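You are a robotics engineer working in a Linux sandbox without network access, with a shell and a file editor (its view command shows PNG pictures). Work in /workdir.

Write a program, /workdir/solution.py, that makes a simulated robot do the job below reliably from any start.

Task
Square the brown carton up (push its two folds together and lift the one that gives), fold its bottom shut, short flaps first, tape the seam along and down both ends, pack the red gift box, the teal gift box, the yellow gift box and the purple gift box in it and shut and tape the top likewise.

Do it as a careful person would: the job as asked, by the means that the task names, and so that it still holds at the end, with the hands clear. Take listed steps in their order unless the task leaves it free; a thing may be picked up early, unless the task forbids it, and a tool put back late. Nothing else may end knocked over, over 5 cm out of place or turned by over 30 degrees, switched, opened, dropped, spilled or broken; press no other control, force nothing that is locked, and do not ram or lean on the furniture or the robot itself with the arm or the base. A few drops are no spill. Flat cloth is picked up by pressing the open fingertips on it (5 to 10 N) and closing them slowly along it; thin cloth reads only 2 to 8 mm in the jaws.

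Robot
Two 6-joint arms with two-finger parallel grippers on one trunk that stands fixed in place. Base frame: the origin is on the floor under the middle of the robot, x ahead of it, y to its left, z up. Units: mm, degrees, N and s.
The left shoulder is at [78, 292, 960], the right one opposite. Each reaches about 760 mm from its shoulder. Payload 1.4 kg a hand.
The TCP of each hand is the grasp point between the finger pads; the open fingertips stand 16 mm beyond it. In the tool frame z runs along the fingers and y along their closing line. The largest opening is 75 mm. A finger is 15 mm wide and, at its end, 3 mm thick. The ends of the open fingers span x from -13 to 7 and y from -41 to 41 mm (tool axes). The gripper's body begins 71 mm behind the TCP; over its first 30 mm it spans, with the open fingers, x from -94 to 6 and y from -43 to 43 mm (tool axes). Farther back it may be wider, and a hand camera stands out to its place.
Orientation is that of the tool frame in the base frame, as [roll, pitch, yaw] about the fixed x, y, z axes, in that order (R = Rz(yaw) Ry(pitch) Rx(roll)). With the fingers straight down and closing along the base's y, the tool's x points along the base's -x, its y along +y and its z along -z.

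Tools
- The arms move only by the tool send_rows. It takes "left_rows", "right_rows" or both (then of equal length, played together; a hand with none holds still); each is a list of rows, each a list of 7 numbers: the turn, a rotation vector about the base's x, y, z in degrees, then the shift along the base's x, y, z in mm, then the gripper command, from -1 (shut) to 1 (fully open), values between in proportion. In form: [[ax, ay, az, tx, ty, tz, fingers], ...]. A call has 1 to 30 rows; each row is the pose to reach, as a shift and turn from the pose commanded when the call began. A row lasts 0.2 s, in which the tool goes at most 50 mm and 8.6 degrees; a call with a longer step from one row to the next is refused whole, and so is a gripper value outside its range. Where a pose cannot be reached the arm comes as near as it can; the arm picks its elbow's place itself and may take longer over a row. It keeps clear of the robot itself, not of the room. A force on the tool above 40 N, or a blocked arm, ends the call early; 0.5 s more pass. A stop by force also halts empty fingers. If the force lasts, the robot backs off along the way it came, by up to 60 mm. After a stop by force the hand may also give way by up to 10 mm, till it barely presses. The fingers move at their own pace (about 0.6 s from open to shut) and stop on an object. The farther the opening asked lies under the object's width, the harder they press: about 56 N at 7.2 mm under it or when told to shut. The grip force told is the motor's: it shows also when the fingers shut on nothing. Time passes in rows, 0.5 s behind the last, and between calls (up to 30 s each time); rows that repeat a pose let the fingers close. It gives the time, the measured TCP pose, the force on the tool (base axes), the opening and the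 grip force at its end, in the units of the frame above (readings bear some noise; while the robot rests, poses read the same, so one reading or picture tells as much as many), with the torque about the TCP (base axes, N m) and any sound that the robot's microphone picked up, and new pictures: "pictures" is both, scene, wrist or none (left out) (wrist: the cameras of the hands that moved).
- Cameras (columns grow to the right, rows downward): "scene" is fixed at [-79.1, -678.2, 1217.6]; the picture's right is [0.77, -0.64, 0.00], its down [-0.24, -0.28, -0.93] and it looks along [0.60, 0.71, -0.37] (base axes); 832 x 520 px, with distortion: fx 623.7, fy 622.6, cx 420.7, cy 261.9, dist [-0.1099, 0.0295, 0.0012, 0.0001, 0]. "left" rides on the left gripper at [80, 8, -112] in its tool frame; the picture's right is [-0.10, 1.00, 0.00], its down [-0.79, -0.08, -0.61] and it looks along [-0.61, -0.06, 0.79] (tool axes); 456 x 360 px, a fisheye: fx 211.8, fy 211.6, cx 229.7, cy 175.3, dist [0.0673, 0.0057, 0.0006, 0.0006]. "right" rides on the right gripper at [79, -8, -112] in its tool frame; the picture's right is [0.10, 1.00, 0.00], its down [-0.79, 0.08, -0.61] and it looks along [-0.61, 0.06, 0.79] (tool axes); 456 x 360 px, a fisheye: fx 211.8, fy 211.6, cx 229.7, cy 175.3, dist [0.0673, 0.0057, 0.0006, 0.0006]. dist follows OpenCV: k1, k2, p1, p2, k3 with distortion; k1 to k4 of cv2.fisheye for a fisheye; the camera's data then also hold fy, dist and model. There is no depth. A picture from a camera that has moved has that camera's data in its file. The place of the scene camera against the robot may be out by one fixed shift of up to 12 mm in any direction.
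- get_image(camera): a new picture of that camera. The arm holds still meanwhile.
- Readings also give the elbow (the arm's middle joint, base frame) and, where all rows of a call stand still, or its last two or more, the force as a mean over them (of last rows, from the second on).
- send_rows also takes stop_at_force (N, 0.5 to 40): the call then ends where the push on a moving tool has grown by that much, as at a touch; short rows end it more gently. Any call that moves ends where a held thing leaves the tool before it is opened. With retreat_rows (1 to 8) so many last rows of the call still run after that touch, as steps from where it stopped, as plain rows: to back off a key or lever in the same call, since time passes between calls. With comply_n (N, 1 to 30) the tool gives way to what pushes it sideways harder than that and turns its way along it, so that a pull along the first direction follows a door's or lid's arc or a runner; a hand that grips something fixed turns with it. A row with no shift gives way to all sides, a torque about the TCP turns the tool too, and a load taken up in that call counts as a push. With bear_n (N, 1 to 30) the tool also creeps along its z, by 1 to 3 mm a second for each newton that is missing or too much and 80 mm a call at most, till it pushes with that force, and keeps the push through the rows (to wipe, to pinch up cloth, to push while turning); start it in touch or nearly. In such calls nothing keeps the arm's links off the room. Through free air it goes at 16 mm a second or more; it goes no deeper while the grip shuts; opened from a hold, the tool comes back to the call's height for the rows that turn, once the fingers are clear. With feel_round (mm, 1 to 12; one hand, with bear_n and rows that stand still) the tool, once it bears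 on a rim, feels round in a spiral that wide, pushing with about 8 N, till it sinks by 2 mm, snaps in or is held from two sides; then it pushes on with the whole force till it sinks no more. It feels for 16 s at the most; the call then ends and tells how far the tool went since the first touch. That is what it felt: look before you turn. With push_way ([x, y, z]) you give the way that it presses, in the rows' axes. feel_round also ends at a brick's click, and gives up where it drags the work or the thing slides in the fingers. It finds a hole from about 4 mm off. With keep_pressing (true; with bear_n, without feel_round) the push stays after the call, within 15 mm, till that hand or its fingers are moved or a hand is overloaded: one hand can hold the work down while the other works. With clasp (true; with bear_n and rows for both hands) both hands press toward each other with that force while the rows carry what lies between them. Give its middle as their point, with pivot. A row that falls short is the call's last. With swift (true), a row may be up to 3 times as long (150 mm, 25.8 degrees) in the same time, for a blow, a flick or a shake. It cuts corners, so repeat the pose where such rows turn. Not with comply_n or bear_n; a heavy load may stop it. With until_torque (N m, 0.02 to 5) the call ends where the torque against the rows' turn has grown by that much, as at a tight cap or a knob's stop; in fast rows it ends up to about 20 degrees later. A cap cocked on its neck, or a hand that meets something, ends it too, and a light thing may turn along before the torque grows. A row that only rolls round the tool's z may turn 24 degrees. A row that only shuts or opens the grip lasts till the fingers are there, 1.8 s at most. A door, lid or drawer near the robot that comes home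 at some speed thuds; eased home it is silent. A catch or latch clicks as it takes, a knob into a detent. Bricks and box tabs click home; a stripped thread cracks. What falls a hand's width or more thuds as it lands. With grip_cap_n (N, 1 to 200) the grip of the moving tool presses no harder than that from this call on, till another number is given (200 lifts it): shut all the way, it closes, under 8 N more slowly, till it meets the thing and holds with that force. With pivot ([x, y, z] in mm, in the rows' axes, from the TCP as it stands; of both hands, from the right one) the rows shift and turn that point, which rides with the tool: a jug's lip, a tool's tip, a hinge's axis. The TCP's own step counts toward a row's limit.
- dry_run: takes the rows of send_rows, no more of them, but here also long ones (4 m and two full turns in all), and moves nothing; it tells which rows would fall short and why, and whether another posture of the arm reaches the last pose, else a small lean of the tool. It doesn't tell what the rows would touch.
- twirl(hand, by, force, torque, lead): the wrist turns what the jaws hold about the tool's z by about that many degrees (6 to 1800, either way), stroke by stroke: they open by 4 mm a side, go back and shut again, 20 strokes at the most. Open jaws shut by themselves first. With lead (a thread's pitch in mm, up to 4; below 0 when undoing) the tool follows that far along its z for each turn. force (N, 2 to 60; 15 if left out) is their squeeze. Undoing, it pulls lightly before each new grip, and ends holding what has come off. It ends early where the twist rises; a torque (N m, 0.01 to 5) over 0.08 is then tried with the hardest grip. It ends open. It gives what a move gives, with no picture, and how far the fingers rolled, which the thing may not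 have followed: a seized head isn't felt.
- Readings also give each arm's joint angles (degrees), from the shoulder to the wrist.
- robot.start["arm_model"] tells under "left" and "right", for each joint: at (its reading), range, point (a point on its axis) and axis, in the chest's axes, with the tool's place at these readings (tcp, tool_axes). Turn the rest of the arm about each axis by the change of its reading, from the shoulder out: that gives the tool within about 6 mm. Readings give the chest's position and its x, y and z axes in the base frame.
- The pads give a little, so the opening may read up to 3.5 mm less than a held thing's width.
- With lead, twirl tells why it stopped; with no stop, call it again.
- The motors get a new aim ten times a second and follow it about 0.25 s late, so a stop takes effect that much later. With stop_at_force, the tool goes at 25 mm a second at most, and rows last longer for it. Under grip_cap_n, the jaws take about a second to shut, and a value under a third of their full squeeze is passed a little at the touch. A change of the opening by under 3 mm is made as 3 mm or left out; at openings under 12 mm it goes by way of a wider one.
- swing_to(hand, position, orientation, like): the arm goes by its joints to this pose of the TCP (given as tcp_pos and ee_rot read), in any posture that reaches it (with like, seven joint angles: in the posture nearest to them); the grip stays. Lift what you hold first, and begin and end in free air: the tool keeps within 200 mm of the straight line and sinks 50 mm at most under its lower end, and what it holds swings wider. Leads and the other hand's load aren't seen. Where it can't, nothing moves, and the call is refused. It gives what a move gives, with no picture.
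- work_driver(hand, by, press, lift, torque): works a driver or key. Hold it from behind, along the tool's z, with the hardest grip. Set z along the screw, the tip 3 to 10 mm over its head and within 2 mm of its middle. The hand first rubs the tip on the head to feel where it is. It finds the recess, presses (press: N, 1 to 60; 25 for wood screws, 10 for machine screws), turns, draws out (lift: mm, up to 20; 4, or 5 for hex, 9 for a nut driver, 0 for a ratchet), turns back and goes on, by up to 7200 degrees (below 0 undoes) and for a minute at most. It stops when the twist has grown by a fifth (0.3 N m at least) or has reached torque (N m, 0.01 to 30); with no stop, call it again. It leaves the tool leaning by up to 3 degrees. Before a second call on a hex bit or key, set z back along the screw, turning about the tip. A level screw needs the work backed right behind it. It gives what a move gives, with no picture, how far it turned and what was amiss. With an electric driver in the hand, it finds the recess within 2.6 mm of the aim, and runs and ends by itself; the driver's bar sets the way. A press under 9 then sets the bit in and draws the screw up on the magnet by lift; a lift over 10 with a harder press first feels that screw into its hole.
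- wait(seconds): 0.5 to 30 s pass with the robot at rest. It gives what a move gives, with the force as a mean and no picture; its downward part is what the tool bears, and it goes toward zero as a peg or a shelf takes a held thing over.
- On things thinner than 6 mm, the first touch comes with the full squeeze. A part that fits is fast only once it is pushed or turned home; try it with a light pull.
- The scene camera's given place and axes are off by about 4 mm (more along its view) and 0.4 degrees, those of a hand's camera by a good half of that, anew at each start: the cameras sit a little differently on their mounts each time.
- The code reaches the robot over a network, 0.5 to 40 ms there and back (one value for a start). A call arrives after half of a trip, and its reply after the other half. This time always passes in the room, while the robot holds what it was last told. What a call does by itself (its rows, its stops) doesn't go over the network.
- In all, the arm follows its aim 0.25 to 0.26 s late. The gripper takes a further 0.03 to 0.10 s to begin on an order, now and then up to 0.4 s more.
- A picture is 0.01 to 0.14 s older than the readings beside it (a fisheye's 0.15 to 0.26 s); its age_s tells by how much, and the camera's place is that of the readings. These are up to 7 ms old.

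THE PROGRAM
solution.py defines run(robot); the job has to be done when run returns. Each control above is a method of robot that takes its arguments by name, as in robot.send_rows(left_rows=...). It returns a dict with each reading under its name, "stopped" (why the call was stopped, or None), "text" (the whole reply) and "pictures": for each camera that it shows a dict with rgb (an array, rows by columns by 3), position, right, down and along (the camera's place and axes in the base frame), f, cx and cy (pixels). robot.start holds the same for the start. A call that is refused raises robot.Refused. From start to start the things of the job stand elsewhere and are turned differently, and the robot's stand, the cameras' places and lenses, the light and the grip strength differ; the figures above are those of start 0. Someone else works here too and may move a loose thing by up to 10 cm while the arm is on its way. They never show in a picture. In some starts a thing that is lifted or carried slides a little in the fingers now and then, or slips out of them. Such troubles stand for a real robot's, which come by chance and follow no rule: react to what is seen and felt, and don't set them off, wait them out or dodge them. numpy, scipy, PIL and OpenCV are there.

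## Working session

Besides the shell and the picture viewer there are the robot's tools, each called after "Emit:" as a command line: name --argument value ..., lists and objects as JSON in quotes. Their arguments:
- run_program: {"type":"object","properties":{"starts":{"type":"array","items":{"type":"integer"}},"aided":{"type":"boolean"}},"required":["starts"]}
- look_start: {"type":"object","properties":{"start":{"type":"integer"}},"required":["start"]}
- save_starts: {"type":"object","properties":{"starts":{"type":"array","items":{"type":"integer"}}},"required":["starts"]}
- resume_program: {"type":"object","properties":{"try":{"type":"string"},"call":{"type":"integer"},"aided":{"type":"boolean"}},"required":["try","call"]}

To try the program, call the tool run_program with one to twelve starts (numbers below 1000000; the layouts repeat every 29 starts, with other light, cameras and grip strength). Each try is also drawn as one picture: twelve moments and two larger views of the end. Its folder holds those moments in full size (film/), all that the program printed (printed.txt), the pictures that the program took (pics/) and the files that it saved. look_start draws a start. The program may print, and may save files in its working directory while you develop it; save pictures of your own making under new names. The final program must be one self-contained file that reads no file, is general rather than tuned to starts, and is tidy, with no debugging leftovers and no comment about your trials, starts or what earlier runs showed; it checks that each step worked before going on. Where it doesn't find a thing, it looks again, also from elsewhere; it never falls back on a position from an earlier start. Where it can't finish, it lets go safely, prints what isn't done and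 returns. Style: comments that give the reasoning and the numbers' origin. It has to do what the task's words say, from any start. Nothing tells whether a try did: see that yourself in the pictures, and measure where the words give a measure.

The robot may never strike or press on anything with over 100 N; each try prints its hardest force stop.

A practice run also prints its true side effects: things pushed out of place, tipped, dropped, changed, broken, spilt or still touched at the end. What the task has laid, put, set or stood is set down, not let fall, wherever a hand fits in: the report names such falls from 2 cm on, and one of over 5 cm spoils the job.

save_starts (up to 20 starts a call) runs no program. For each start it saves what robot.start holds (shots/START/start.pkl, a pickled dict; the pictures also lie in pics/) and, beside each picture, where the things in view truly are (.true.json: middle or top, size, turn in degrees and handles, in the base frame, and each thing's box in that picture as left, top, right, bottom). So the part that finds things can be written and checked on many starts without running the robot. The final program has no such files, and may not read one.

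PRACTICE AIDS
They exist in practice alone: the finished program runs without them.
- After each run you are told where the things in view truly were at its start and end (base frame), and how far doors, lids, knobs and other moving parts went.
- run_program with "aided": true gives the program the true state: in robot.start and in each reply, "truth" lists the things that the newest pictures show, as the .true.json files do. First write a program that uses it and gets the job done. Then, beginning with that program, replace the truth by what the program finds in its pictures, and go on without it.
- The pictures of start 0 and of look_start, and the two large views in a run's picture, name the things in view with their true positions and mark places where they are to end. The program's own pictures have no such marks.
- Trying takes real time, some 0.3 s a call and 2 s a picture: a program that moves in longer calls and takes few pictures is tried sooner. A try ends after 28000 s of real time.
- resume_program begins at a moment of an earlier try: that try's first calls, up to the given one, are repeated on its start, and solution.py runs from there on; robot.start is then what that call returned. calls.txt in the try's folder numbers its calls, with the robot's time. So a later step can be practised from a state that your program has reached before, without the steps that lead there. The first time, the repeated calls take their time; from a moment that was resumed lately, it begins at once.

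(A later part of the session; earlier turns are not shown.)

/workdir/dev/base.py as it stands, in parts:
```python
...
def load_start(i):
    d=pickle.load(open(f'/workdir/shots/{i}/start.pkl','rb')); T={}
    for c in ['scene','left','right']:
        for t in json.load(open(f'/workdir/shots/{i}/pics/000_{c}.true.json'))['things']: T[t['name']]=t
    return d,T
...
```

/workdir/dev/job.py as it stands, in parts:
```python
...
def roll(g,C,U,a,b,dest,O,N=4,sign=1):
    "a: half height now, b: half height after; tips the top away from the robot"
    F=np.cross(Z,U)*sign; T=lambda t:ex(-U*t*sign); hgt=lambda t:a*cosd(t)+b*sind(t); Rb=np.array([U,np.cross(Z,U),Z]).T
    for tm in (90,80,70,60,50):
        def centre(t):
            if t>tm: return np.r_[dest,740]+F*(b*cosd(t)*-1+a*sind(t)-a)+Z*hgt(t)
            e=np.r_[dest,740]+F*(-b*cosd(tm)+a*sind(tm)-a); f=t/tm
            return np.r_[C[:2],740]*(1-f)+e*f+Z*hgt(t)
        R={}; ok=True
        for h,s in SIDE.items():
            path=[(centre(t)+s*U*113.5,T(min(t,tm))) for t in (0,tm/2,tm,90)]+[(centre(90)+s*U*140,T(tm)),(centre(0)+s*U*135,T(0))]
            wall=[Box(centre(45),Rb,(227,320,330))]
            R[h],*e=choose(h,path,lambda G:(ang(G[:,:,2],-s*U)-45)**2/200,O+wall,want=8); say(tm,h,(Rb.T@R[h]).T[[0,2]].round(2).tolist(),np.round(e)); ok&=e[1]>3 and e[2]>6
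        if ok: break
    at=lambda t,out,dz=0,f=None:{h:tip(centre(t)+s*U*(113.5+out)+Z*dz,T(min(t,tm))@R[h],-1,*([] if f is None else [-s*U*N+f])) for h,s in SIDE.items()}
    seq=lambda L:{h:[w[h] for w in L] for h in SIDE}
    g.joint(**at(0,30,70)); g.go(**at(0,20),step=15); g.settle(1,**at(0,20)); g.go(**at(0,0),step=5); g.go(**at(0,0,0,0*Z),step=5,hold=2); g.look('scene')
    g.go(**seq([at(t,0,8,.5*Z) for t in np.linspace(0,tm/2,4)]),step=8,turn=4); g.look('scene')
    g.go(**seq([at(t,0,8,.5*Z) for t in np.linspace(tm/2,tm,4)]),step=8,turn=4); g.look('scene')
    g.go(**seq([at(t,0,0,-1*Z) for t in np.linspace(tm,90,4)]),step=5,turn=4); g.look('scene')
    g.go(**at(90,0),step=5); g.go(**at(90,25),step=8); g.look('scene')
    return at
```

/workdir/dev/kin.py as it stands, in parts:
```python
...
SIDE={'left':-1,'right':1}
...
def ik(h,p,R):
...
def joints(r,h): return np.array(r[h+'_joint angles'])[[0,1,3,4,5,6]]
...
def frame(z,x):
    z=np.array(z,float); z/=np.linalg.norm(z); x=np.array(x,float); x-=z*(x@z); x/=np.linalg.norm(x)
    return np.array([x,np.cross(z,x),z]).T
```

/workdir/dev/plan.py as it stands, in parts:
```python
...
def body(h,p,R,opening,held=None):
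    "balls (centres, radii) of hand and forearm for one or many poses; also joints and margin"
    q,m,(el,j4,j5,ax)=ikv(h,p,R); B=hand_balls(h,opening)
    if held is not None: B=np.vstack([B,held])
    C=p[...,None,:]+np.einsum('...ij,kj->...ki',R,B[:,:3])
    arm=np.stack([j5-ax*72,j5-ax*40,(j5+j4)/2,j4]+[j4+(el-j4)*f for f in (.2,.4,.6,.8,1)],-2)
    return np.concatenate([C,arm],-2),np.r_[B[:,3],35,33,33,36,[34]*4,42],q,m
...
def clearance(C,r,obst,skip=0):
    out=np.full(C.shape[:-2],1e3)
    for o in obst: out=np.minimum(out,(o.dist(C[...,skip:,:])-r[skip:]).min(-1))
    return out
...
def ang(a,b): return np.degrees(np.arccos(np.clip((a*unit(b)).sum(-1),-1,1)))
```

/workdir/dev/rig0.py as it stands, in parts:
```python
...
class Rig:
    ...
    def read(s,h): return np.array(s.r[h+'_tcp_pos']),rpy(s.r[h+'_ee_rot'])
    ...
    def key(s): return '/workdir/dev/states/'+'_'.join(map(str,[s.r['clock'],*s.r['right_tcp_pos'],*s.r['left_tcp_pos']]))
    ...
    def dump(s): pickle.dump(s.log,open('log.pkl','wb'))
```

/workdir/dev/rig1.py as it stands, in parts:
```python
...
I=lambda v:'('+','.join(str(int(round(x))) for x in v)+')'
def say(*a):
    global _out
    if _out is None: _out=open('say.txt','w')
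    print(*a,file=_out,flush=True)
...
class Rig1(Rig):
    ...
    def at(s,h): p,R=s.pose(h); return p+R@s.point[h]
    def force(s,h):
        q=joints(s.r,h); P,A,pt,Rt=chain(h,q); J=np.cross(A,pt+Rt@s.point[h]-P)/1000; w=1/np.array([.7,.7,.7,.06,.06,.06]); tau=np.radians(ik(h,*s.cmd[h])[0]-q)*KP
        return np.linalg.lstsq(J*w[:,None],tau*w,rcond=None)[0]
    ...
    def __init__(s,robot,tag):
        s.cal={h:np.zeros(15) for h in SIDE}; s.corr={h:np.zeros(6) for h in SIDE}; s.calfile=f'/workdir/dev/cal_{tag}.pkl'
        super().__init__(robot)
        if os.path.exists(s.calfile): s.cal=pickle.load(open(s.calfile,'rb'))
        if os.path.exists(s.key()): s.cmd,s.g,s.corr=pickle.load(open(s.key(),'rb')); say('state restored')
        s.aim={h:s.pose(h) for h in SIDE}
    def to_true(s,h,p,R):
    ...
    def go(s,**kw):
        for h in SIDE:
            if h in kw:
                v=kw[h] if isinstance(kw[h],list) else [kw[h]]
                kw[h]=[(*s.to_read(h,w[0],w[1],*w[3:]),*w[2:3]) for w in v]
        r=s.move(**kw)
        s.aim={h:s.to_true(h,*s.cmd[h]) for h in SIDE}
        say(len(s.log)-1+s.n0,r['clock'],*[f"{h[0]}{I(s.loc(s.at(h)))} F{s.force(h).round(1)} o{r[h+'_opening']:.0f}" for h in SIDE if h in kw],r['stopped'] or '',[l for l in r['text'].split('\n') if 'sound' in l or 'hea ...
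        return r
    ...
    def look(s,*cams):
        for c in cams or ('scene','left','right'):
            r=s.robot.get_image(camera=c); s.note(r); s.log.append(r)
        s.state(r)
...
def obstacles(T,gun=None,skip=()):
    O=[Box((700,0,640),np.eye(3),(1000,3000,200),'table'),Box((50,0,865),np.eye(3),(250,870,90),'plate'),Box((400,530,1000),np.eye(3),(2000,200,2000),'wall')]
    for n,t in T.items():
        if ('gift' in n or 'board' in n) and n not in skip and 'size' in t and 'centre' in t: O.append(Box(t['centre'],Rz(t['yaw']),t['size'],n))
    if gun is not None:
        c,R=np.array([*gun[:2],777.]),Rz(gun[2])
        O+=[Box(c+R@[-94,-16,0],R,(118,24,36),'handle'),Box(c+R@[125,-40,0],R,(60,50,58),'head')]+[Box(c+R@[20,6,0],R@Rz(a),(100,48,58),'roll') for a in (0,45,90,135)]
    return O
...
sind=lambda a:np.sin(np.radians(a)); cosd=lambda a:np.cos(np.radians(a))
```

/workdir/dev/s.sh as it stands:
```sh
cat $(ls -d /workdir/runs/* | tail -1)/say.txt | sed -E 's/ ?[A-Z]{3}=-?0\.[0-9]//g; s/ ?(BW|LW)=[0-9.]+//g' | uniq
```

Emit:
resume_program --try "027_start20" --call 37 --aided true

```text
start 20: the program ran to its end; ended at 206 s after 38 calls; force stops 0; side effects: none; picture: runs/028_start20/film.png
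truly, at the start (base frame, mm): red gift box middle [485.0, 70.0, 786.0], turned 89.0 degrees; brown carton inside top [358.0, -156.0, 818.0], turned -84.0 degrees; teal gift box middle [492.0, 170.0, 786.0], turned 82.0 degrees; yellow gift box middle [385.0, 77.0, 786.0], turned 84.0 degrees; purple gift box middle [393.0, 177.0, 786.0], turned 91.0 degrees; brown carton left bottom flap middle [314.0, -126.0, 748.0], turned to 0.0 degrees (shut 90.0, open 0.0); brown carton front bottom flap middle [314.0, -161.0, 742.0], turned to 0.0 degrees (shut 90.0, open 0.0); brown carton left wall middle [399.0, -117.0, 748.0], turned to 2.0 degrees (shut 90.0, open 0.0); brown carton back bottom flap middle [331.0, -310.0, 751.0], turned to 0.0 degrees (shut 90.0, open 0.0); brown carton back wall middle [419.0, -301.0, 751.0], turned to 178.0 degrees (shut 90.0, open 0.0); brown carton right bottom flap middle [338.0, -345.0, 744.0], turned to -0.0 degrees (shut 90.0, open 0.0); brown carton left top flap middle [483.0, -107.0, 748.0], turned to 0.0 degrees (shut 90.0, open 0.0); brown carton front top flap middle [491.0, -142.0, 742.0], turned to 0.0 degrees (shut 90.0, open 0.0); brown carton right wall middle [423.0, -336.0, 744.0], turned to 2.0 degrees (shut 90.0, open 0.0); gift board middle [439.0, 123.0, 744.0], turned 86.0 degrees; brown carton back top flap middle [507.0, -291.0, 751.0], turned to 0.0 degrees (shut 90.0, open 0.0)
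truly, at the end (base frame, mm): brown carton middle [533.0, -130.0, 742.0], turned -83.0 degrees; red gift box middle [459.0, 36.0, 786.0], turned 100.0 degrees; brown carton inside top [489.0, -136.0, 818.0], turned -83.0 degrees; teal gift box middle [492.0, 169.0, 786.0], turned 82.0 degrees; yellow gift box middle [385.0, 77.0, 786.0], turned 84.0 degrees; purple gift box middle [393.0, 177.0, 786.0], turned 91.0 degrees; brown carton left bottom flap middle [435.0, -27.0, 819.0], turned to 0.3 degrees (shut 90.0, open 0.0); brown carton right wall middle [547.0, -238.0, 819.0], turned to 92.3 degrees (shut 90.0, open 0.0); brown carton left wall middle [519.0, -16.0, 819.0], turned to 92.3 degrees (shut 90.0, open 0.0); brown carton right bottom flap middle [463.0, -249.0, 819.0], turned to -0.0 degrees (shut 90.0, open 0.0); brown carton right top flap middle [632.0, -227.0, 819.0], turned to -0.0 degrees (shut 90.0, open 0.0); gift board middle [439.0, 123.0, 744.0], turned 86.0 degrees; brown carton back wall middle [533.0, -124.0, 895.0], turned to 87.7 degrees (shut 90.0, open 0.0); brown carton left top flap middle [603.0, -5.0, 819.0], turned to 0.0 degrees (shut 90.0, open 0.0); brown carton back bottom flap middle [445.0, -135.0, 895.0], turned to 0.0 degrees (shut 90.0, open 0.0); brown carton back top flap middle [621.0, -113.0, 895.0], turned to 0.0 degrees (shut 90.0, open 0.0)
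truly, parts that move: brown carton left bottom flap turns from 90 (shut) to 0 (open) degrees: 0 at the start, 0 to 0.3 on the way, 0.3 at the end; brown carton front bottom flap turns from 90 (shut) to 0 (open) degrees: 0 at the start, -0.2 to 0.1 on the way, 0 at the end; brown carton left wall turns from 90 (shut) to 0 (open) degrees: 2 at the start, 2 to 135 on the way, 92.3 at the end; brown carton back bottom flap turns from 90 (shut) to 0 (open) degrees: 0 at the start, 0 to 0 on the way, 0 at the end; brown carton back wall turns from 90 (shut) to 0 (open) degrees: 178 at the start, 45 to 178 on the way, 87.7 at the end; brown carton right bottom flap turns from 90 (shut) to 0 (open) degrees: -0 at the start, -0 to -0 on the way, -0 at the end; brown carton left top flap turns from 90 (shut) to 0 (open) degrees: 0 at the start, 0 to 0 on the way, 0 at the end; brown carton front top flap turns from 90 (shut) to 0 (open) degrees: 0 at the start, 0 to 0.1 on the way, 0.1 at the end
```

```bash
cd /workdir; sh dev/s.sh | grep -v eased | cut -c1-150; python3 dev/mont.py L scene 0 999 3 560
```

```text
38 108.8 r(70,-39,886) F[-0.  -0.9 -0.2] o75  
    RW=107.1 [ 487 -129  742]y-82.0t0
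41 116.9 r(219,-39,819) F[ 0.2 -1.8 -1.4] o75  
    RW=47.2 [ 487 -129  742]y-82.0t0
43 117.8 l(1,-125,746) F[ 0.1  0.2 -0.7] o0  
44 119.1 l(-6,-130,748) F[-4.5  1.6  5.8] o0  
45 120.8 l(-4,-103,746) F[2.7 0.1 1.3] o0  
46 124.2 l(-5,-104,742) F[  8.5  -3.  -12.9] o0  
47 127.3 l(-37,-91,742) F[  5.7 -10.1 -13.4] o0 r(220,-39,820) F[-0.2 -1.7 -0.8] o75  
48 128.4 l(-39,-89,741) F[  6.7  -7.  -14.4] o0  
    RW=40.3 [ 529 -151  742]y-85.0t0
[33.18 37.31  0.  ]
51 140.9 r(7,-41,855) F[ 1.1  1.3 -4.3] o75  
    RW=135.0 [ 529 -152  742]y-85.0t0
55 158.8 r(145,-39,880) F[-0.  -2.9  0.1] o75  
    RW=88.8 [ 530 -152  742]y-85.0t0
57 161.9 l(1,-102,747) F[-0.6  2.1  3.9] o0  
58 164.1 l(-27,-160,745) F[-3.   0.5  9.4] o0  
59 166.6 l(-204,-182,863) F[-7.9 -0.8 18.1] o0 r(217,-63,900) F[ 0.5 -2.9  0.9] o0  
    RW=86.8 [ 544 -146  742]y-86.0t0
[ 544.5 -149.5  819. ] [[0.08, 1.0, 0.0], [-1.0, 0.08, 0.0], [0.0, -0.0, 1.0]]
90 left [[0.01, -0.91, -0.42], [0.96, 0.13, -0.26]] [19. -3.  6.]
90 right [[-0.69, -0.58, 0.43], [-0.64, 0.77, 0.02]] [1025.   -1.   -4.]
80 left [[-0.02, -0.91, -0.42], [0.96, 0.11, -0.27]] [13. -0.  7.]
80 right [[-0.68, -0.57, 0.45], [-0.66, 0.75, -0.04]] [8. 1. 5.]
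70 left [[-0.02, -0.91, -0.42], [0.96, 0.11, -0.27]] [11. -0. 10.]
70 right [[-0.73, -0.67, -0.09], [-0.67, 0.74, -0.06]] [2. 7. 8.]
60 left [[-0.45, 0.89, 0.04], [0.77, 0.41, -0.48]] [8. 1. 7.]
60 right [[-0.72, -0.61, 0.34], [-0.68, 0.7, -0.19]] [ 0.  8. 13.]
50 left [[0.67, -0.74, -0.04], [0.62, 0.59, -0.52]] [ 1.  6. 11.]
50 right [[-0.64, -0.42, 0.64], [-0.71, 0.65, -0.28]] [ 0.  9. 19.]
61 183.7 l(504,24,836) F[ 11.3 -13.5 -26.5] o0 r(553,-285,893) F[-13.9  -1.7 -14. ] o0  
62 185.4 l(530,6,826) F[ 24.4 -31.  -33.3] o0 r(550,-275,826) F[-12.1  -1.1 -13.8] o0  
63 186.7 l(517,-4,815) F[  9.7  -7.4 -30.9] o0 r(554,-278,822) F[-16.2  -3.2 -13.4] o0  
64 188.5 l(516,-14,814) F[ 10.8  -8.9 -31.2] o0 r(554,-264,820) F[-12.5  -1.3 -12.9] o0  
65 190.4 l(511,-24,813) F[  9.2  -9.9 -29.3] o0 r(552,-259,818) F[-14.3   0.9 -12.8] o0  
    RW=86.9 [ 547 -137  742]y-82.0t0
67 193.9 l(415,-16,845) F[-10.2  23.   -0.3] o0 r(486,-246,891) F[-16.   -6.4  -1. ] o0  
    RW=93.4 [ 533 -130  742]y-83.0t0
69 196.9 l(354,-10,877) F[-10.2  28.4   9.7] o0 r(433,-247,928) F[-9.  -5.8  3.3] o0  
    RW=92.3 [ 533 -130  742]y-83.0t0
71 202.7 l(438,-13,852) F[-16.   28.1   7.9] o0 r(526,-242,894) F[-9.4 -2.3  1.9] o0  
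    RW=92.6 [ 533 -130  742]y-83.0t0
73 204.2 l(442,1,852) F[-17.3  28.8  10. ] o0 r(530,-251,892) F[-9.2 -3.7  2.4] o0  
74 205.8 l(441,24,850) F[-16.6  26.9  11.7] o0 r(533,-276,896) F[-9.4 -2.7  2.6] o0  
    RW=92.3 [ 533 -130  742]y-83.0t0
/workdir/runs/028_start20 6
```

```bash
cd /workdir; python3 - <<'EOF'
import pickle,sys; sys.path.insert(0,'dev')
from kin import *
L=pickle.load(open('/workdir/runs/028_start20/log.pkl','rb'))
base=set(L[1].keys())
for i,r in enumerate(L):
    if 'left_tcp_pos' in r and i in (5,6,7,8,9,20,21,22,24,25): print(i+37,{k:r[k] for k in r if k not in base and k not in('pictures','truth')},r['left_joint angles'],r['left_ft_force'],r['right_joint angles'],r['right_ft_force'])
print(L[7]['text'])
EOF
python3 dev/mont.py L film 0 999 4 420
```

```text
43 {"left joints allow a turn about the tool's z of": [60.0, -140.0]} [67.3, 59.2, 0.0, 79.0, 10.9, 124.6, -17.0] [-2.3, 1.3, 11.8] [-18.6, 51.9, 0.0, 66.7, 68.7, 48.9, -20.6] [0.3, 0.8, 1.1]
44 {"left joints allow a turn about the tool's z of": [100.0, -130.0]} [67.2, 57.9, 0.0, 80.0, 13.0, 123.6, -16.0] [2.8, -4.8, 4.9] [-18.6, 51.9, 0.0, 66.7, 68.7, 48.9, -20.6] [-0.5, 0.3, 0.7]
45 {"left joints allow a turn about the tool's z of": [100.0, -140.0]} [63.7, 59.8, 0.0, 75.2, 15.6, 119.6, -20.3] [-3.8, 0.7, 8.5] [-18.6, 51.9, 0.0, 66.7, 68.7, 48.9, -20.7] [0.0, 0.7, 0.1]
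46 {"left joints allow a turn about the tool's z of": [100.0, -140.0]} [64.3, 62.0, 0.0, 71.8, 18.9, 121.2, -21.5] [-9.8, 3.6, 25.6] [-18.6, 51.9, 0.0, 66.7, 68.7, 48.9, -20.7] [-0.3, 0.0, 0.4]
57 {"left joints allow a turn about the tool's z of": [90.0, -140.0]} [60.6, 67.9, 0.0, 58.8, 21.3, 117.4, -23.6] [-0.1, -4.8, 3.0] [-14.2, 52.4, 0.0, 54.8, 78.1, 40.8, -14.8] [2.1, -0.7, 0.0]
58 {"left joints allow a turn about the tool's z of": [100.0, -140.0]} [65.4, 60.8, 0.0, 71.8, 22.8, 120.6, -16.8] [3.7, -7.8, -1.3] [-14.2, 52.3, 0.0, 54.8, 78.1, 40.8, -14.8] [2.3, -0.6, 0.0]
59 {"left joints allow a turn about the tool's z of": [90.0, -150.0]} [57.4, 15.5, 0.0, 119.0, 20.7, 115.9, -24.9] [0.1, -1.4, -0.8] [-24.2, 49.4, 0.0, 54.8, 83.1, 41.3, -23.4] [-0.3, 0.6, -1.6]
61 {"left joints allow a turn about the tool's z of": [190.0, -40.0]} [18.3, 42.8, 0.0, 115.6, -37.9, 61.5, 73.3] [-1.2, 0.0, 1.4] [-21.6, 43.9, 0.0, 110.2, -27.1, 21.6, 100.9] [1.0, -1.4, -0.5]
62 {"left joints allow a turn about the tool's z of": [190.0, -40.0]} [19.0, 53.5, 0.0, 109.8, -53.7, 61.0, 76.1] [-1.7, 2.0, 11.8] [-20.4, 55.8, 0.0, 110.3, -40.7, 22.3, 102.8] [-1.5, -0.5, 1.5]
clock: 119.1
left_tcp_pos: [353.6, -136.0, 758.4]
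left_ee_rot: [140.5, 19.6, 98.7]
left_ft_force: [2.8, -4.8, 4.9]
left_torque: [-0.03, -0.12, 0.02]
left_opening: 0.0
left_grip_force: 38.8
left_joint angles: [67.2, 57.9, 0.0, 80.0, 13.0, 123.6, -16.0]
left_elbow: [153.9, 75.0, 1100.0]
right_tcp_pos: [474.2, -336.7, 856.0]
right_ee_rot: [138.8, 6.4, 176.9]
right_ft_force: [-0.5, 0.3, 0.7]
right_torque: [0.02, 0.01, -0.02]
right_opening: 74.9
right_grip_force: 0.0
right_joint angles: [-18.6, 51.9, 0.0, 66.7, 68.7, 48.9, -20.6]
right_elbow: [275.7, -373.1, 1122.9]
left joints allow a turn about the tool's z of: [100.0, -130.0]
chest position: [0.1, 0.2, 960.1]
chest axes: [[1.0, 0.0, 0.0], [0.0, 1.0, 0.0], [0.0, 0.0, 1.0]]
/workdir/runs/028_start20 12
```

View /workdir/dev/z.png

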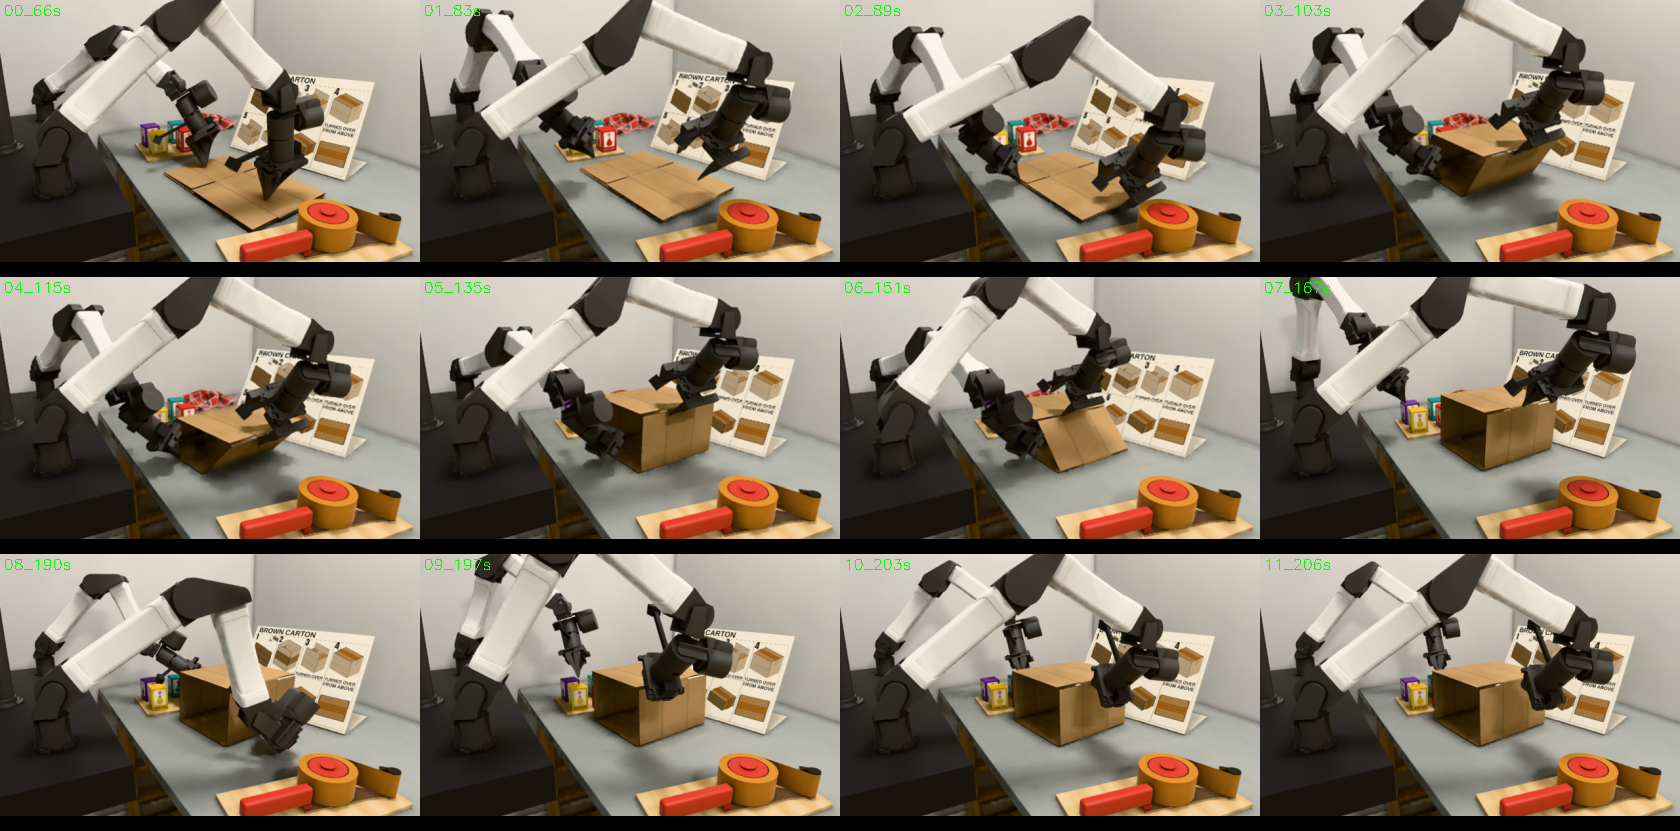

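```bash
cd /workdir; head -2 runs/028_start20/say.txt | cut -c1-100; head -1 runs/024_start20/say.txt| cut -c1-100; ls dev/states | grep -E '^106\.[0-9]'; python3 - <<'EOF'
import pickle
L=pickle.load(open('/workdir/runs/028_start20/log.pkl','rb')); r=L[0]; print(r['clock'],r['right_tcp_pos'],r['left_tcp_pos'],r['left_ft_force'],r['left_joint angles'])
L=pickle.load(open('/workdir/runs/027_start20/log.pkl','rb')); r=L[10]; print(r['clock'],r['right_tcp_pos'],r['left_tcp_pos'],r['left_ft_force'],r['left_joint angles'])
EOF
sed -n 34,40p runs/027_start20/calls.txt
```

```text
38 108.8 r(70,-39,886) F[-0.  -0.9 -0.2] o75  
    BBF=0.0 BTF=0.0 BW=72.9 FBF=-0.1 FTF=0.0 LBF=0.1 LW=107.1 RBF=-0.0 RTF=-0.0 RW=107.1 [ 487 -129 
    BBF=0.0 BTF=0.0 BW=63.4 FBF=-0.1 FTF=0.0 LBF=0.3 LW=116.6 RBF=-0.0 RTF=-0.0 RW=116.6 [ 489 -128 
106.2_419.2_-300.7_1025.6_386.4_-57.6_757.3
106.5_464.4_-233.2_923.5_358.4_-142.2_756.4
106.5 [464.5, -233.3, 923.5] [358.4, -142.2, 756.6] [-0.9, 0.5, 11.3] [67.3, 58.9, 0.0, 79.5, 10.3, 124.4, -17.3]
106.5 [464.4, -233.2, 923.5] [358.4, -142.2, 756.4] [-1.2, 0.2, 10.3] [67.3, 58.9, 0.0, 79.5, 10.3, 124.4, -17.3]
34 93.9 s send_rows
35 96.4 s send_rows
36 103.0 s send_rows
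37 106.5 s send_rows
38 106.5 s get_image
39 109.8 s send_rows
40 111.0 s send_rows
```

```bash
cd /workdir; python3 - <<'EOF'
s=open('dev/rig1.py').read()
s=s.replace("""        if os.path.exists(s.key()): s.cmd,s.g,s.corr=pickle.load(open(s.key(),'rb')); say('state restored')
""","""        if s.r['clock']>0:
            me=np.array(s.key().split('/')[-1].split('_'),float); F=[(abs(np.array(f.split('_'),float)-me).max(),f) for f in os.listdir('/workdir/dev/states')]
            if min(F)[0]>2: raise Exception(f'no state {min(F)} {me}')
            s.cmd,s.g,s.corr=pickle.load(open('/workdir/dev/states/'+min(F)[1],'rb')); say('state restored')
""")
open('dev/rig1.py','w').write(s)
EOF
rm -f dev/states/1[0-9][0-9].[0-9]_*.tmp; ls -t dev/states | head -3
```

```text
205.8_533.7_-296.5_907.1_450.6_30.8_860.5
204.2_530.7_-271.6_904.1_450.7_7.8_862.2
202.7_527.4_-262.0_906.0_446.5_-6.1_861.5
```

Emit:
resume_program --try "027_start20" --call 37 --aided true

```text
start 20: the program ran to its end; ended at 200 s after 38 calls; force stops 0; side effects: carton back is still touched; picture: runs/029_start20/film.png
truly, at the start (base frame, mm): red gift box middle [485.0, 70.0, 786.0], turned 89.0 degrees; brown carton inside top [358.0, -156.0, 818.0], turned -84.0 degrees; teal gift box middle [492.0, 170.0, 786.0], turned 82.0 degrees; yellow gift box middle [385.0, 77.0, 786.0], turned 84.0 degrees; purple gift box middle [393.0, 177.0, 786.0], turned 91.0 degrees; brown carton left bottom flap middle [314.0, -126.0, 748.0], turned to 0.0 degrees (shut 90.0, open 0.0); brown carton front bottom flap middle [314.0, -161.0, 742.0], turned to 0.0 degrees (shut 90.0, open 0.0); brown carton left wall middle [399.0, -117.0, 748.0], turned to 2.0 degrees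 (shut 90.0, open 0.0); brown carton back bottom flap middle [331.0, -310.0, 751.0], turned to 0.0 degrees (shut 90.0, open 0.0); brown carton back wall middle [419.0, -301.0, 751.0], turned to 178.0 degrees (shut 90.0, open 0.0); brown carton right bottom flap middle [338.0, -345.0, 744.0], turned to -0.0 degrees (shut 90.0, open 0.0); brown carton left top flap middle [483.0, -107.0, 748.0], turned to 0.0 degrees (shut 90.0, open 0.0); brown carton front top flap middle [491.0, -142.0, 742.0], turned to 0.0 degrees (shut 90.0, open 0.0); brown carton right wall middle [423.0, -336.0, 744.0], turned to 2.0 degrees (shut 90.0, open 0.0); gift board middle [439.0, 123.0, 744.0], turned 86.0 degrees; brown carton back top flap middle [507.0, -291.0, 751.0], turned to 0.0 degrees (shut 90.0, open 0.0)
truly, at the end (base frame, mm): brown carton middle [489.0, -164.0, 742.0], turned -77.0 degrees; red gift box middle [484.0, 79.0, 786.0], turned 95.0 degrees; brown carton inside top [445.0, -174.0, 818.0], turned -77.0 degrees; teal gift box middle [492.0, 170.0, 786.0], turned 82.0 degrees; yellow gift box middle [385.0, 77.0, 786.0], turned 84.0 degrees; purple gift box middle [393.0, 177.0, 786.0], turned 91.0 degrees; brown carton back wall middle [505.0, -234.0, 877.0], turned to 118.9 degrees (shut 90.0, open 0.0); brown carton right wall middle [522.0, -307.0, 809.0], turned to 61.1 degrees (shut 90.0, open 0.0); brown carton back top flap middle [592.0, -214.0, 877.0], turned to 0.0 degrees (shut 90.0, open 0.0); brown carton left top flap middle [554.0, -71.0, 810.0], turned to 0.0 degrees (shut 90.0, open 0.0); brown carton back bottom flap middle [419.0, -254.0, 877.0], turned to 0.3 degrees (shut 90.0, open 0.0); brown carton left wall middle [471.0, -90.0,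 810.0], turned to 61.1 degrees (shut 90.0, open 0.0); brown carton right top flap middle [605.0, -288.0, 808.0], turned to -0.0 degrees (shut 90.0, open 0.0); brown carton right bottom flap middle [440.0, -327.0, 808.0], turned to -1.0 degrees (shut 90.0, open 0.0); brown carton left bottom flap middle [389.0, -109.0, 810.0], turned to 0.1 degrees (shut 90.0, open 0.0); gift board middle [439.0, 123.0, 744.0], turned 86.0 degrees
truly, parts that move: brown carton left bottom flap turns from 90 (shut) to 0 (open) degrees: 0 at the start, 0 to 0.1 on the way, 0.1 at the end; brown carton front bottom flap turns from 90 (shut) to 0 (open) degrees: 0 at the start, -0.1 to 0.2 on the way, 0.2 at the end; brown carton left wall turns from 90 (shut) to 0 (open) degrees: 2 at the start, 2 to 135 on the way, 61.1 at the end; brown carton back bottom flap turns from 90 (shut) to 0 (open) degrees: 0 at the start, 0 to 0.3 on the way, 0.3 at the end; brown carton back wall turns from 90 (shut) to 0 (open) degrees: 178 at the start, 45 to 178 on the way, 118.9 at the end; brown carton right bottom flap turns from 90 (shut) to 0 (open) degrees: -0 at the start, -6 to -0 on the way, -1 at the end; brown carton left top flap turns from 90 (shut) to 0 (open) degrees: 0 at the start, 0 to 0 on the way, 0 at the end; brown carton front top flap turns from 90 (shut) to 0 (open) degrees: 0 at the start, 0 to 1.3 on the way, 1.3 at the end
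```

```bash
cd /workdir; sh dev/s.sh | grep -v eased | cut -c1-150; python3 dev/mont.py L scene 0 999 3 560
```

```text
state restored
38 108.6 r(83,-33,880) F[-0.3  1.5 -0.8] o75  
    RW=102.9 [ 487 -129  742]y-82.0t0
41 116.7 r(230,-35,812) F[-0.5 -0.4 -1.6] o75  
    RW=43.9 [ 487 -129  742]y-82.0t0
43 118.8 l(2,-124,749) F[ 2.3 -0.3 -2.5] o0  
44 120.1 l(-3,-130,762) F[-0.2  0.   0.4] o0  
45 121.9 l(0,-90,760) F[ 2.2 -0.4 -1.5] o0  
46 125.2 l(-6,-93,746) F[  5.3  -1.2 -12.2] o0  
47 128.3 l(17,-90,747) F[ 1.4 -1.9 -8.4] o0 r(230,-35,815) F[-0.7 -0.4 -1.2] o75  
48 129.4 l(14,-88,747) F[ 0.8  1.9 -9.3] o0  
    RW=39.4 [ 511 -144  742]y-83.0t0
[16.02 44.86  0.  ]
51 142.1 r(16,-33,846) F[-0.2  2.3 -2.9] o75  
    RBF=-6.0 RW=135.0 [ 511 -144  742]y-83.0t0
55 159.9 r(158,-34,875) F[-0.2  0.  -1. ] o75  
    RBF=-1.0 RW=92.2 [ 511 -143  742]y-83.0t0
57 162.8 l(-3,-88,763) F[ 0.9 -0.3 -0.5] o0  
58 164.9 l(-3,-150,783) F[0.6 0.2 0.4] o0  
59 167.5 l(-165,-157,927) F[ 2.2 -0.4 -1.2] o0 r(226,-58,900) F[-0.4 -1.1  0.4] o0  
    RBF=-1.0 RW=92.2 [ 511 -143  742]y-83.0t0
[ 510.5 -140.   819. ] [[0.12, 0.99, -0.0], [-0.99, 0.12, -0.0], [0.0, 0.0, 1.0]]
90 left [[-0.28, 0.04, -0.96], [0.9, 0.36, -0.25]] [ 7.  1. 17.]
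90 right [[-0.7, -0.59, 0.41], [-0.65, 0.76, -0.02]] [1016.    4.   -3.]
80 left [[0.51, -0.74, -0.43], [0.66, 0.66, -0.36]] [ 6.  1. 10.]
80 right [[-0.69, -0.55, 0.47], [-0.66, 0.75, -0.07]] [3. 6. 7.]
70 left [[0.54, -0.76, -0.37], [0.62, 0.65, -0.44]] [ 1.  6. 12.]
70 right [[-0.68, -0.61, 0.4], [-0.69, 0.71, -0.09]] [ 0.  8. 14.]
61 180.8 l(494,0,897) F[ 1.5 -2.4 -1.2] o0 r(530,-282,894) F[-2.7 -0.1 -5.3] o0  
62 182.5 l(495,-8,825) F[ 3.  -3.3 -2.1] o0 r(527,-271,824) F[-2.  -0.2 -4.7] o0  
63 183.5 l(495,-8,820) F[ 2.4 -2.7 -2. ] o0 r(526,-271,817) F[-2.5 -0.5 -3.9] o0  
64 185.2 l(498,-21,817) F[ 4.  -5.4 -3.6] o0 r(527,-258,816) F[-1.3  1.6 -2.8] o0  
65 187.1 l(499,-22,817) F[ 3.6 -8.4 -2.9] o0 r(527,-257,818) F[-2.7  5.3 -5.4] o0  
    RBF=-1.0 RW=91.2 [ 511 -143  742]y-83.0t0
67 190.7 l(472,-45,895) F[ 0.1 -2.5 -0.3] o0 r(494,-245,893) F[-4.6  0.1 -1. ] o0  
    RBF=-1.0 RW=124.1 [ 484 -171  783]y-82.0t22
69 193.4 l(451,-50,906) F[-0.8 -1.1 -0.3] o0 r(469,-243,912) F[-1.9  0.2  0.2] o0  
    RBF=-1.0 RW=89.4 [ 479 -166  742]y-80.0t0
71 197.4 l(496,-44,871) F[ 0.5 -1.6 -0.9] o0 r(515,-234,906) F[ 1.   2.6 -5.1] o0  
    FTF=1.3 RBF=-1.0 RW=86.8 [ 488 -164  743]y-77.0t1
73 198.8 l(498,-30,868) F[-0.1 -0.9 -0.9] o0 r(519,-242,905) F[ 1.6  0.9 -4.9] o0  
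74 200.3 l(497,-5,862) F[-0.  -0.2  0.1] o0 r(526,-271,888) F[-1.3  0.3 -1.1] o0  
    RBF=-1.0 RW=61.1 [ 489 -164  742]y-77.0t0
/workdir/runs/029_start20 6
```

View /workdir/dev/z.png

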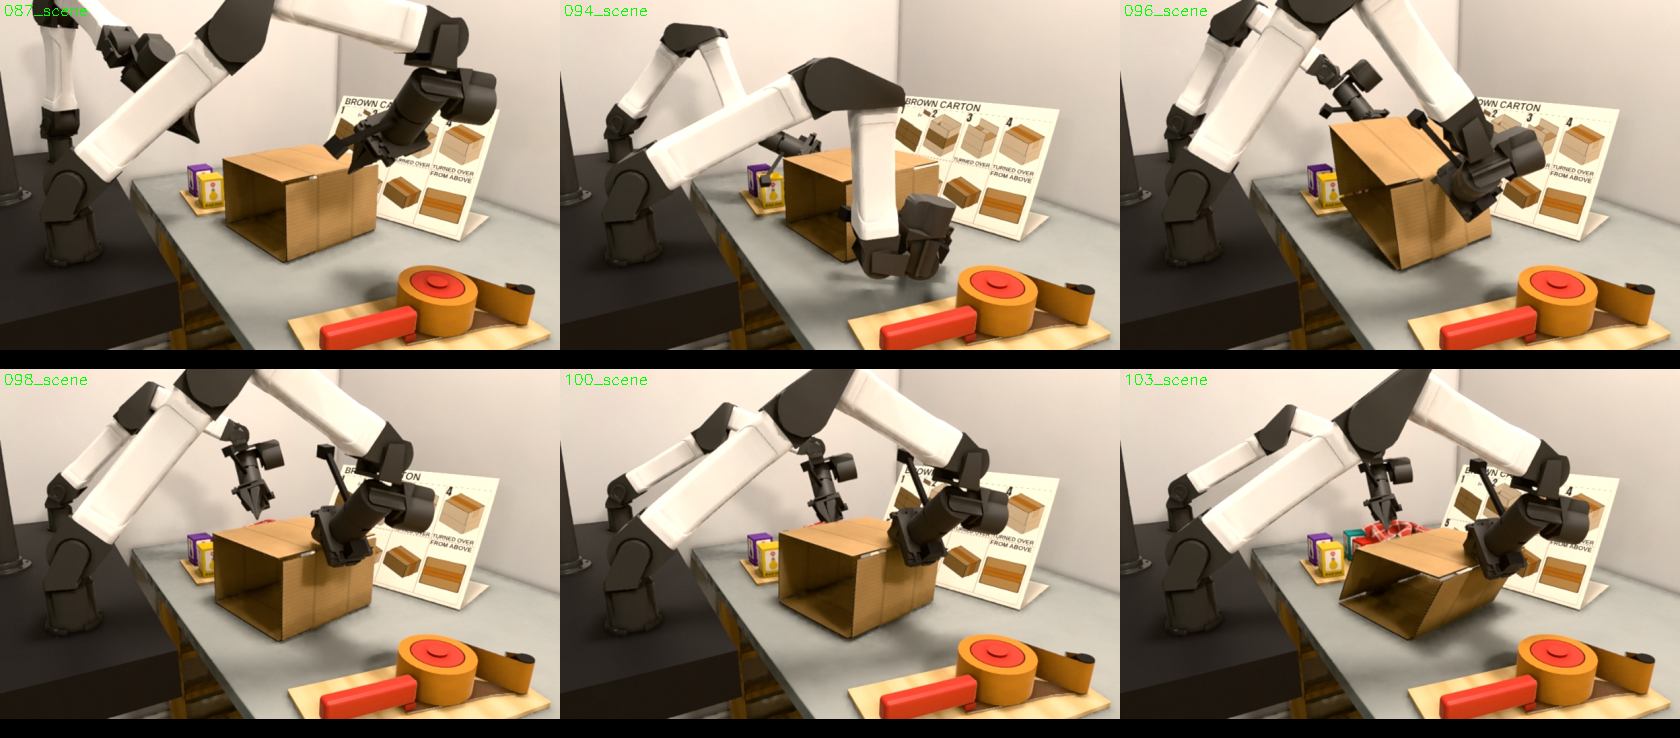

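```bash
cd /workdir
python3 - <<'EOF'
import pickle,sys,os; sys.path.insert(0,'dev')
from kin import *
np.set_printoptions(precision=1,suppress=True,linewidth=200)
S={f:np.array(f.split('_'),float) for f in os.listdir('dev/states')}
L=pickle.load(open('/workdir/runs/029_start20/log.pkl','rb')); prev={}
for i,r in enumerate(L):
    if 'left_tcp_pos' not in r: continue
    me=np.r_[r['clock'],r['right_tcp_pos'],r['left_tcp_pos']]; f=[f for f in S if abs(S[f]-me).max()<.01]
    if not f or i+37<58: continue
    cmd=pickle.load(open('dev/states/'+f[0],'rb'))[0]; out=[i+37]
    for h in SIDE:
        q=joints(r,h); qc=ik(h,*cmd[h])[0]; out+=[h[0],q.astype(int),qc-q,np.array(r[h+'_ft_force'])]
    print(*out)
EOF
```

```text
58 l [ 67  57  73  20 124 -16] [ 0.5  0.6 -0.1 -0.3  1.   0.5] [ 1.5 -2.   0.4] r [-14  48  61  72  43 -14] [-0.2  0.7 -0.2  0.   0.5 -0.1] [-2.2  0.9  0.1]
59 l [ 61  10 114  21 120 -22] [ 0.3 -0.3  2.  -1.3  0.5  0.1] [ 0.7 -1.9  0.2] r [-23  47  57  81  43 -24] [-0.3 -0.3  0.1 -0.   0.8 -0.3] [ 0.6  0.6 -0.5]
61 l [ 27  27 120 -29  82  62] [-0.4  1.   0.4 -0.6 -0.6  0.1] [-1.9  1.8  0.7] r [-22  48 118 -63  17 103] [-0.2  0.4 -0.9  3.1 -1.3 -2.1] [ 0.6 -0.4  1. ]
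62 l [ 28  40 120 -42  82  62] [ 0.   1.  -0.1 -0.8  0.1  0. ] [-1.3  0.6  0.9] r [-21  62 114 -74  17 104] [-0.2  0.5 -1.   2.7 -0.8 -1.9] [-0.5 -0.7  1. ]
63 l [ 28  41 120 -43  82  62] [ 0.   0.9 -0.  -0.3  0.1  0. ] [-1.4  0.5  0.8] r [-21  63 113 -72  17 102] [-0.3  0.4 -1.2  2.3 -1.1 -1.8] [ 0.3  0.  -0.3]
64 l [ 30  42 117 -42  85  63] [ 0.5  1.  -0.6 -0.4 -0.6  0.3] [-1.3  1.6  0.5] r [-19  63 115 -75  19 104] [ 0.4  0.2 -0.4  1.8 -1.3 -1.5] [ 0.7 -0.7 -1.3]
65 l [ 30  42 117 -42  85  63] [ 1.6  0.6 -1.  -2.2 -3.2  0.7] [-2.3  7.6  1.5] r [-19  63 115 -77  20 105] [ 1.5  0.4 -0.5  3.5 -3.9 -2.6] [ 0.2 -5.8  0. ]
67 l [28 34 94 12 68 77] [-0.   0.7 -0.3 -1.2 -1.4  0.4] [-2.2  1.   0. ] r [-18  34 109  14  26  79] [ 0.4  1.  -1.5  3.1 -0.4 -2.1] [-0.1 -1.1 -0.7]
69 l [25 50 62 54 50 83] [-0.2  1.3 -0.2  0.3 -0.9 -0.4] [-2.6  0.2  0.1] r [-16  39  85  66  40  78] [-0.2  2.1 -1.5  1.6  0.2 -1.4] [-2.6  0.8  0.7]
71 l [22 65 41 61 51 81] [-0.2  0.2  1.7 -1.2 -0.1 -0.2] [ 4.4 -1.1  1.4] r [-14  49  71  68  38  82] [ 0.2  4.1 -1.  -1.4  3.3 -1.2] [-7.   0.9  5.7]
73 l [21 69 33 69 52 79] [-0.2  0.8  0.5 -0.3  0.1 -0.3] [-0.3  1.   0. ] r [-15  49  70  68  39  82] [-0.3  3.6 -0.8 -2.3  3.6 -1. ] [-3.8  0.3  7. ]
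74 l [19 66 40 68 52 76] [-0.2 -0.1  0.9 -0.3 -0.4 -0.7] [ 8.4 -1.1 -1.1] r [-17  53  65  70  42  78] [-0.5  2.7 -1.3  0.9  1.  -1.4] [ 4.  -3.2  0.7]
```

```bash
cd /workdir; python3 - <<'EOF'
s=open('dev/job.py').read()
s=s.replace("lambda G:(ang(G[:,:,2],-s*U)-45)**2/200,O+wall,want=8)","lambda G:(ang(G[:,:,2],-s*U)-38)**2/200+(ang(G[:,:,1],U)-90)**2/4,O+wall,opening=75,want=8)")
s=s.replace("s*U*(113.5+out)+Z*dz,T(min(t,tm))@R[h],-1,","s*U*(half+out)+Z*dz,T(min(t,tm))@R[h],1,").replace("    at=lambda t,out","    half=116; at=lambda t,out")
s=s.replace("g.go(**at(0,0),step=5); g.go(**at(0,0,0,0*Z),step=5,hold=2); g.look('scene')","g.go(**at(0,-6),step=4,hold=2); half=(g.at('right')-g.at('left'))@U/2; say('half',half); g.go(**at(0,0,0,0*Z),step=5,hold=2); g.look('scene')")
s=s.replace("g.go(**at(90,0),step=5)","g.go(**at(90,0),step=3)")
open('dev/job.py','w').write(s)
s=open('dev/rig1.py').read()
s=s.replace("F{s.force(h).round(1)} o","F{I(-np.array(r[h+'_ft_force']))} o")
open('dev/rig1.py','w').write(s)
EOF
cat > solution.py <<'EOF'
import sys; sys.path.insert(0,'/workdir/dev')
from job import *
def run(robot):
    g=Rig1(robot,20); g.n0=59
    O=obstacles(load_start(20)[1],(460,-529,-10)); C=np.array([510.5,-140,819]); U=Rz(-83)[:,0]
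    roll(g,C,U,78.5,127,(490,-160),O)
    g.dump()
EOF
OMP_NUM_THREADS=1 python3 dev/fake.py 2>&1 | cut -c1-140 | grep -v '^ *$' | grep -v eased| head -12
```

```text
90 left [[-0.52, 0.77, -0.35], [0.84, 0.42, -0.34]] [30. -6. 16.]
90 right [[-0.71, -0.7, -0.04], [-0.7, 0.71, 0.03]] [1026.    1.   -7.]
80 left [[-0.57, 0.69, -0.45], [0.82, 0.42, -0.39]] [29. -8. 16.]
80 right [[-0.72, -0.57, 0.4], [-0.65, 0.76, -0.08]] [ 96. -11.   6.]
70 left [[-0.57, 0.7, -0.43], [0.82, 0.43, -0.38]] [27. -7. 31.]
70 right [[-0.67, -0.74, 0.06], [-0.75, 0.66, -0.06]] [ 8. -0. 10.]
60 left [[-0.61, 0.55, -0.57], [0.79, 0.4, -0.46]] [26. -8. 26.]
60 right [[-0.63, -0.77, 0.13], [-0.78, 0.62, -0.09]] [ 9. -1. 11.]
50 left [[-0.62, 0.48, -0.63], [0.79, 0.33, -0.52]] [22. -6. 28.]
50 right [[-0.57, -0.79, 0.23], [-0.82, 0.55, -0.16]] [13. -3.  9.]
60 0.0 l(493,5,888) F(0,1,0) o75 r(528,-285,888) F(-1,1,0) o75  
61 0.0 l(494,-5,819) F(0,1,0) o75 r(527,-275,819) F(-1,1,0) o75  
```

```bash
cd /workdir/dev; cat > t1.py <<'EOF'
from job import *
O=obstacles({})
def score(h,c,yaw,psi,flip,u0,tmax=98):
    Rc=Rz(yaw); U=Rc[:,0]; R0=Rc@frame((sind(psi),cosd(psi),0),flip*np.array([cosd(psi),-sind(psi),0])); P=[];R=[]
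    for t in np.linspace(0,tmax,7):
        T=ex(-U*t); tt=min(t,90); P.append(np.r_[c,745+78.5*cosd(tt)+127*sind(tt)]+T@Rc@[u0,-107,76.75]); R.append(T@R0)
    P+=[P[0]-R[0][:,2]*45,P[-1]-R[-1][:,2]*45]; R+=[R[0],R[-1]]
    C,r,q,m=body(h,np.array(P),np.array(R),10); return min(m.min(),clearance(C,r,O).min())
for h,ps,us in (('left',(20,30,40,50,60,70),(-50,0)),('right',(-20,-30,-40,-50,-60,-70),(0,50))):
  for flip in (1,-1):
    print(h,flip)
    for cy in (-100,-160,-220):
        print('  ',cy,*[f"{cx}:{'%.0f psi%d u%d'%max((score(h,(cx,cy),-88,psi,flip,u0),psi,u0) for psi in ps for u0 in us)} |" for cx in (440,480,520,560)])
EOF
OMP_NUM_THREADS=1 python3 t1.py
```

```text
left 1
   -100 440:-24 psi60 u0 | 480:-13 psi50 u0 | 520:-14 psi60 u-50 | 560:-20 psi70 u-50 |
   -160 440:-26 psi60 u-50 | 480:-14 psi50 u-50 | 520:-19 psi60 u-50 | 560:-29 psi70 u-50 |
   -220 440:-31 psi60 u-50 | 480:-24 psi50 u-50 | 520:-28 psi60 u-50 | 560:-36 psi70 u-50 |
left -1
   -100 440:-40 psi70 u0 | 480:-11 psi70 u0 | 520:-16 psi70 u-50 | 560:-35 psi70 u-50 |
   -160 440:-33 psi70 u0 | 480:-10 psi70 u-50 | 520:-23 psi70 u-50 | 560:-42 psi70 u-50 |
   -220 440:-28 psi70 u0 | 480:-17 psi70 u-50 | 520:-34 psi70 u-50 | 560:-52 psi70 u-50 |
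right 1
   -100 440:-49 psi-70 u50 | 480:-33 psi-70 u50 | 520:-40 psi-70 u0 | 560:-59 psi-70 u0 |
   -160 440:-43 psi-70 u50 | 480:-33 psi-70 u0 | 520:-48 psi-70 u0 | 560:-67 psi-70 u0 |
   -220 440:-51 psi-70 u0 | 480:-42 psi-60 u0 | 520:-57 psi-60 u0 | 560:-75 psi-60 u0 |
right -1
   -100 440:-22 psi-70 u0 | 480:-16 psi-70 u0 | 520:-29 psi-70 u0 | 560:-48 psi-70 u0 |
   -160 440:-29 psi-60 u0 | 480:-25 psi-60 u0 | 520:-38 psi-70 u0 | 560:-57 psi-70 u0 |
   -220 440:-34 psi-50 u50 | 480:-31 psi-50 u0 | 520:-48 psi-60 u0 | 560:-67 psi-60 u0 |
```

```bash
cd /workdir/dev; cat > t1.py <<'EOF'
from job import *
O=obstacles({})
def path(c,c1,yaw,s,w0,a=127):
    Rc=Rz(yaw); U=Rc[:,0]; V=Rc[:,1]; e0=np.r_[c,740]+V*a; e1=np.r_[c1,740]-V*78.5
    for t in np.linspace(0,90,7):
        T=ex(-U*t); e=e0+(e1-e0)*np.clip((t-10)/50,0,1); C=e+T@Rc@[0,-a,78.5]
        yield t,C,T@Rc,C+T@Rc@[s*111.75,-108,w0]
def score(h,c,yaw,t0,t1,flip,w0,a=127):
    s=SIDE[h]; U=Rz(yaw)[:,0]; out=[]
    for t,C,B,p in path(c,c,yaw,s,w0,a):
        R=ex(-U*(t0+(t1-t0)*t/90))@Rz(yaw)@frame((0,1,0),(0,0,flip))
        for back,op in ([(0,3)]+[(0,25),(35,25)]*(t in (0,90))):
            P,r,q,m=body(h,p-R[:,2]*back,R,op); out.append((min(m,clearance(P,r,O)),clearance(P,r,[Box(C+B@[0,0,k*76.75],B,(214,254,3.5)) for k in (-1,1)])))
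    return np.min(out,0)
for h in SIDE:
  for flip in (1,-1):
    print(h,flip)
    for cy in (-130,-220):
        row=[]
        for cx in (460,500,540):
            S=[(score(h,(cx,cy),-88,t0,t1,flip,w0),t0,t1,w0) for t0 in (15,25,35,45) for t1 in (50,60,70,80) for w0 in (-25,0,25)]
            b=max(S,key=lambda e:min(e[0].min(),10)+(e[2]-e[1])/100); row.append(f'{cx}:{b[0].round()} {b[1:]} |')
        print('  ',cy,*row)
EOF
OMP_NUM_THREADS=1 python3 t1.py
```

```text
left 1
   -130 460:[-15.  -2.] (45, 70, 0) | 500:[-16.  -2.] (45, 70, -25) | 540:[-19.  -2.] (35, 70, -25) |
   -220 460:[-10. -12.] (45, 60, 25) | 500:[-9. -6.] (45, 60, -25) | 540:[-13.  -6.] (35, 60, -25) |
left -1
   -130 460:[-14. -13.] (35, 70, -25) | 500:[8. 2.] (15, 50, 25) | 540:[2. 3.] (15, 50, 0) |
   -220 460:[-16.  -5.] (25, 50, 0) | 500:[-10. -10.] (25, 50, -25) | 540:[-20. -10.] (25, 50, -25) |
right 1
   -130 460:[-54.  -2.] (35, 70, -25) | 500:[-55.  -2.] (35, 70, -25) | 540:[-56.  -2.] (35, 70, -25) |
   -220 460:[-53.  -2.] (35, 70, -25) | 500:[-54.  -2.] (35, 70, -25) | 540:[-55.  -2.] (35, 70, -25) |
right -1
   -130 460:[-8. -5.] (25, 80, 0) | 500:[-4.  2.] (15, 70, 25) | 540:[4. 2.] (15, 60, 25) |
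   -220 460:[-8. -5.] (25, 80, 0) | 500:[-4.  2.] (15, 70, 25) | 540:[4. 2.] (15, 60, 25) |
```

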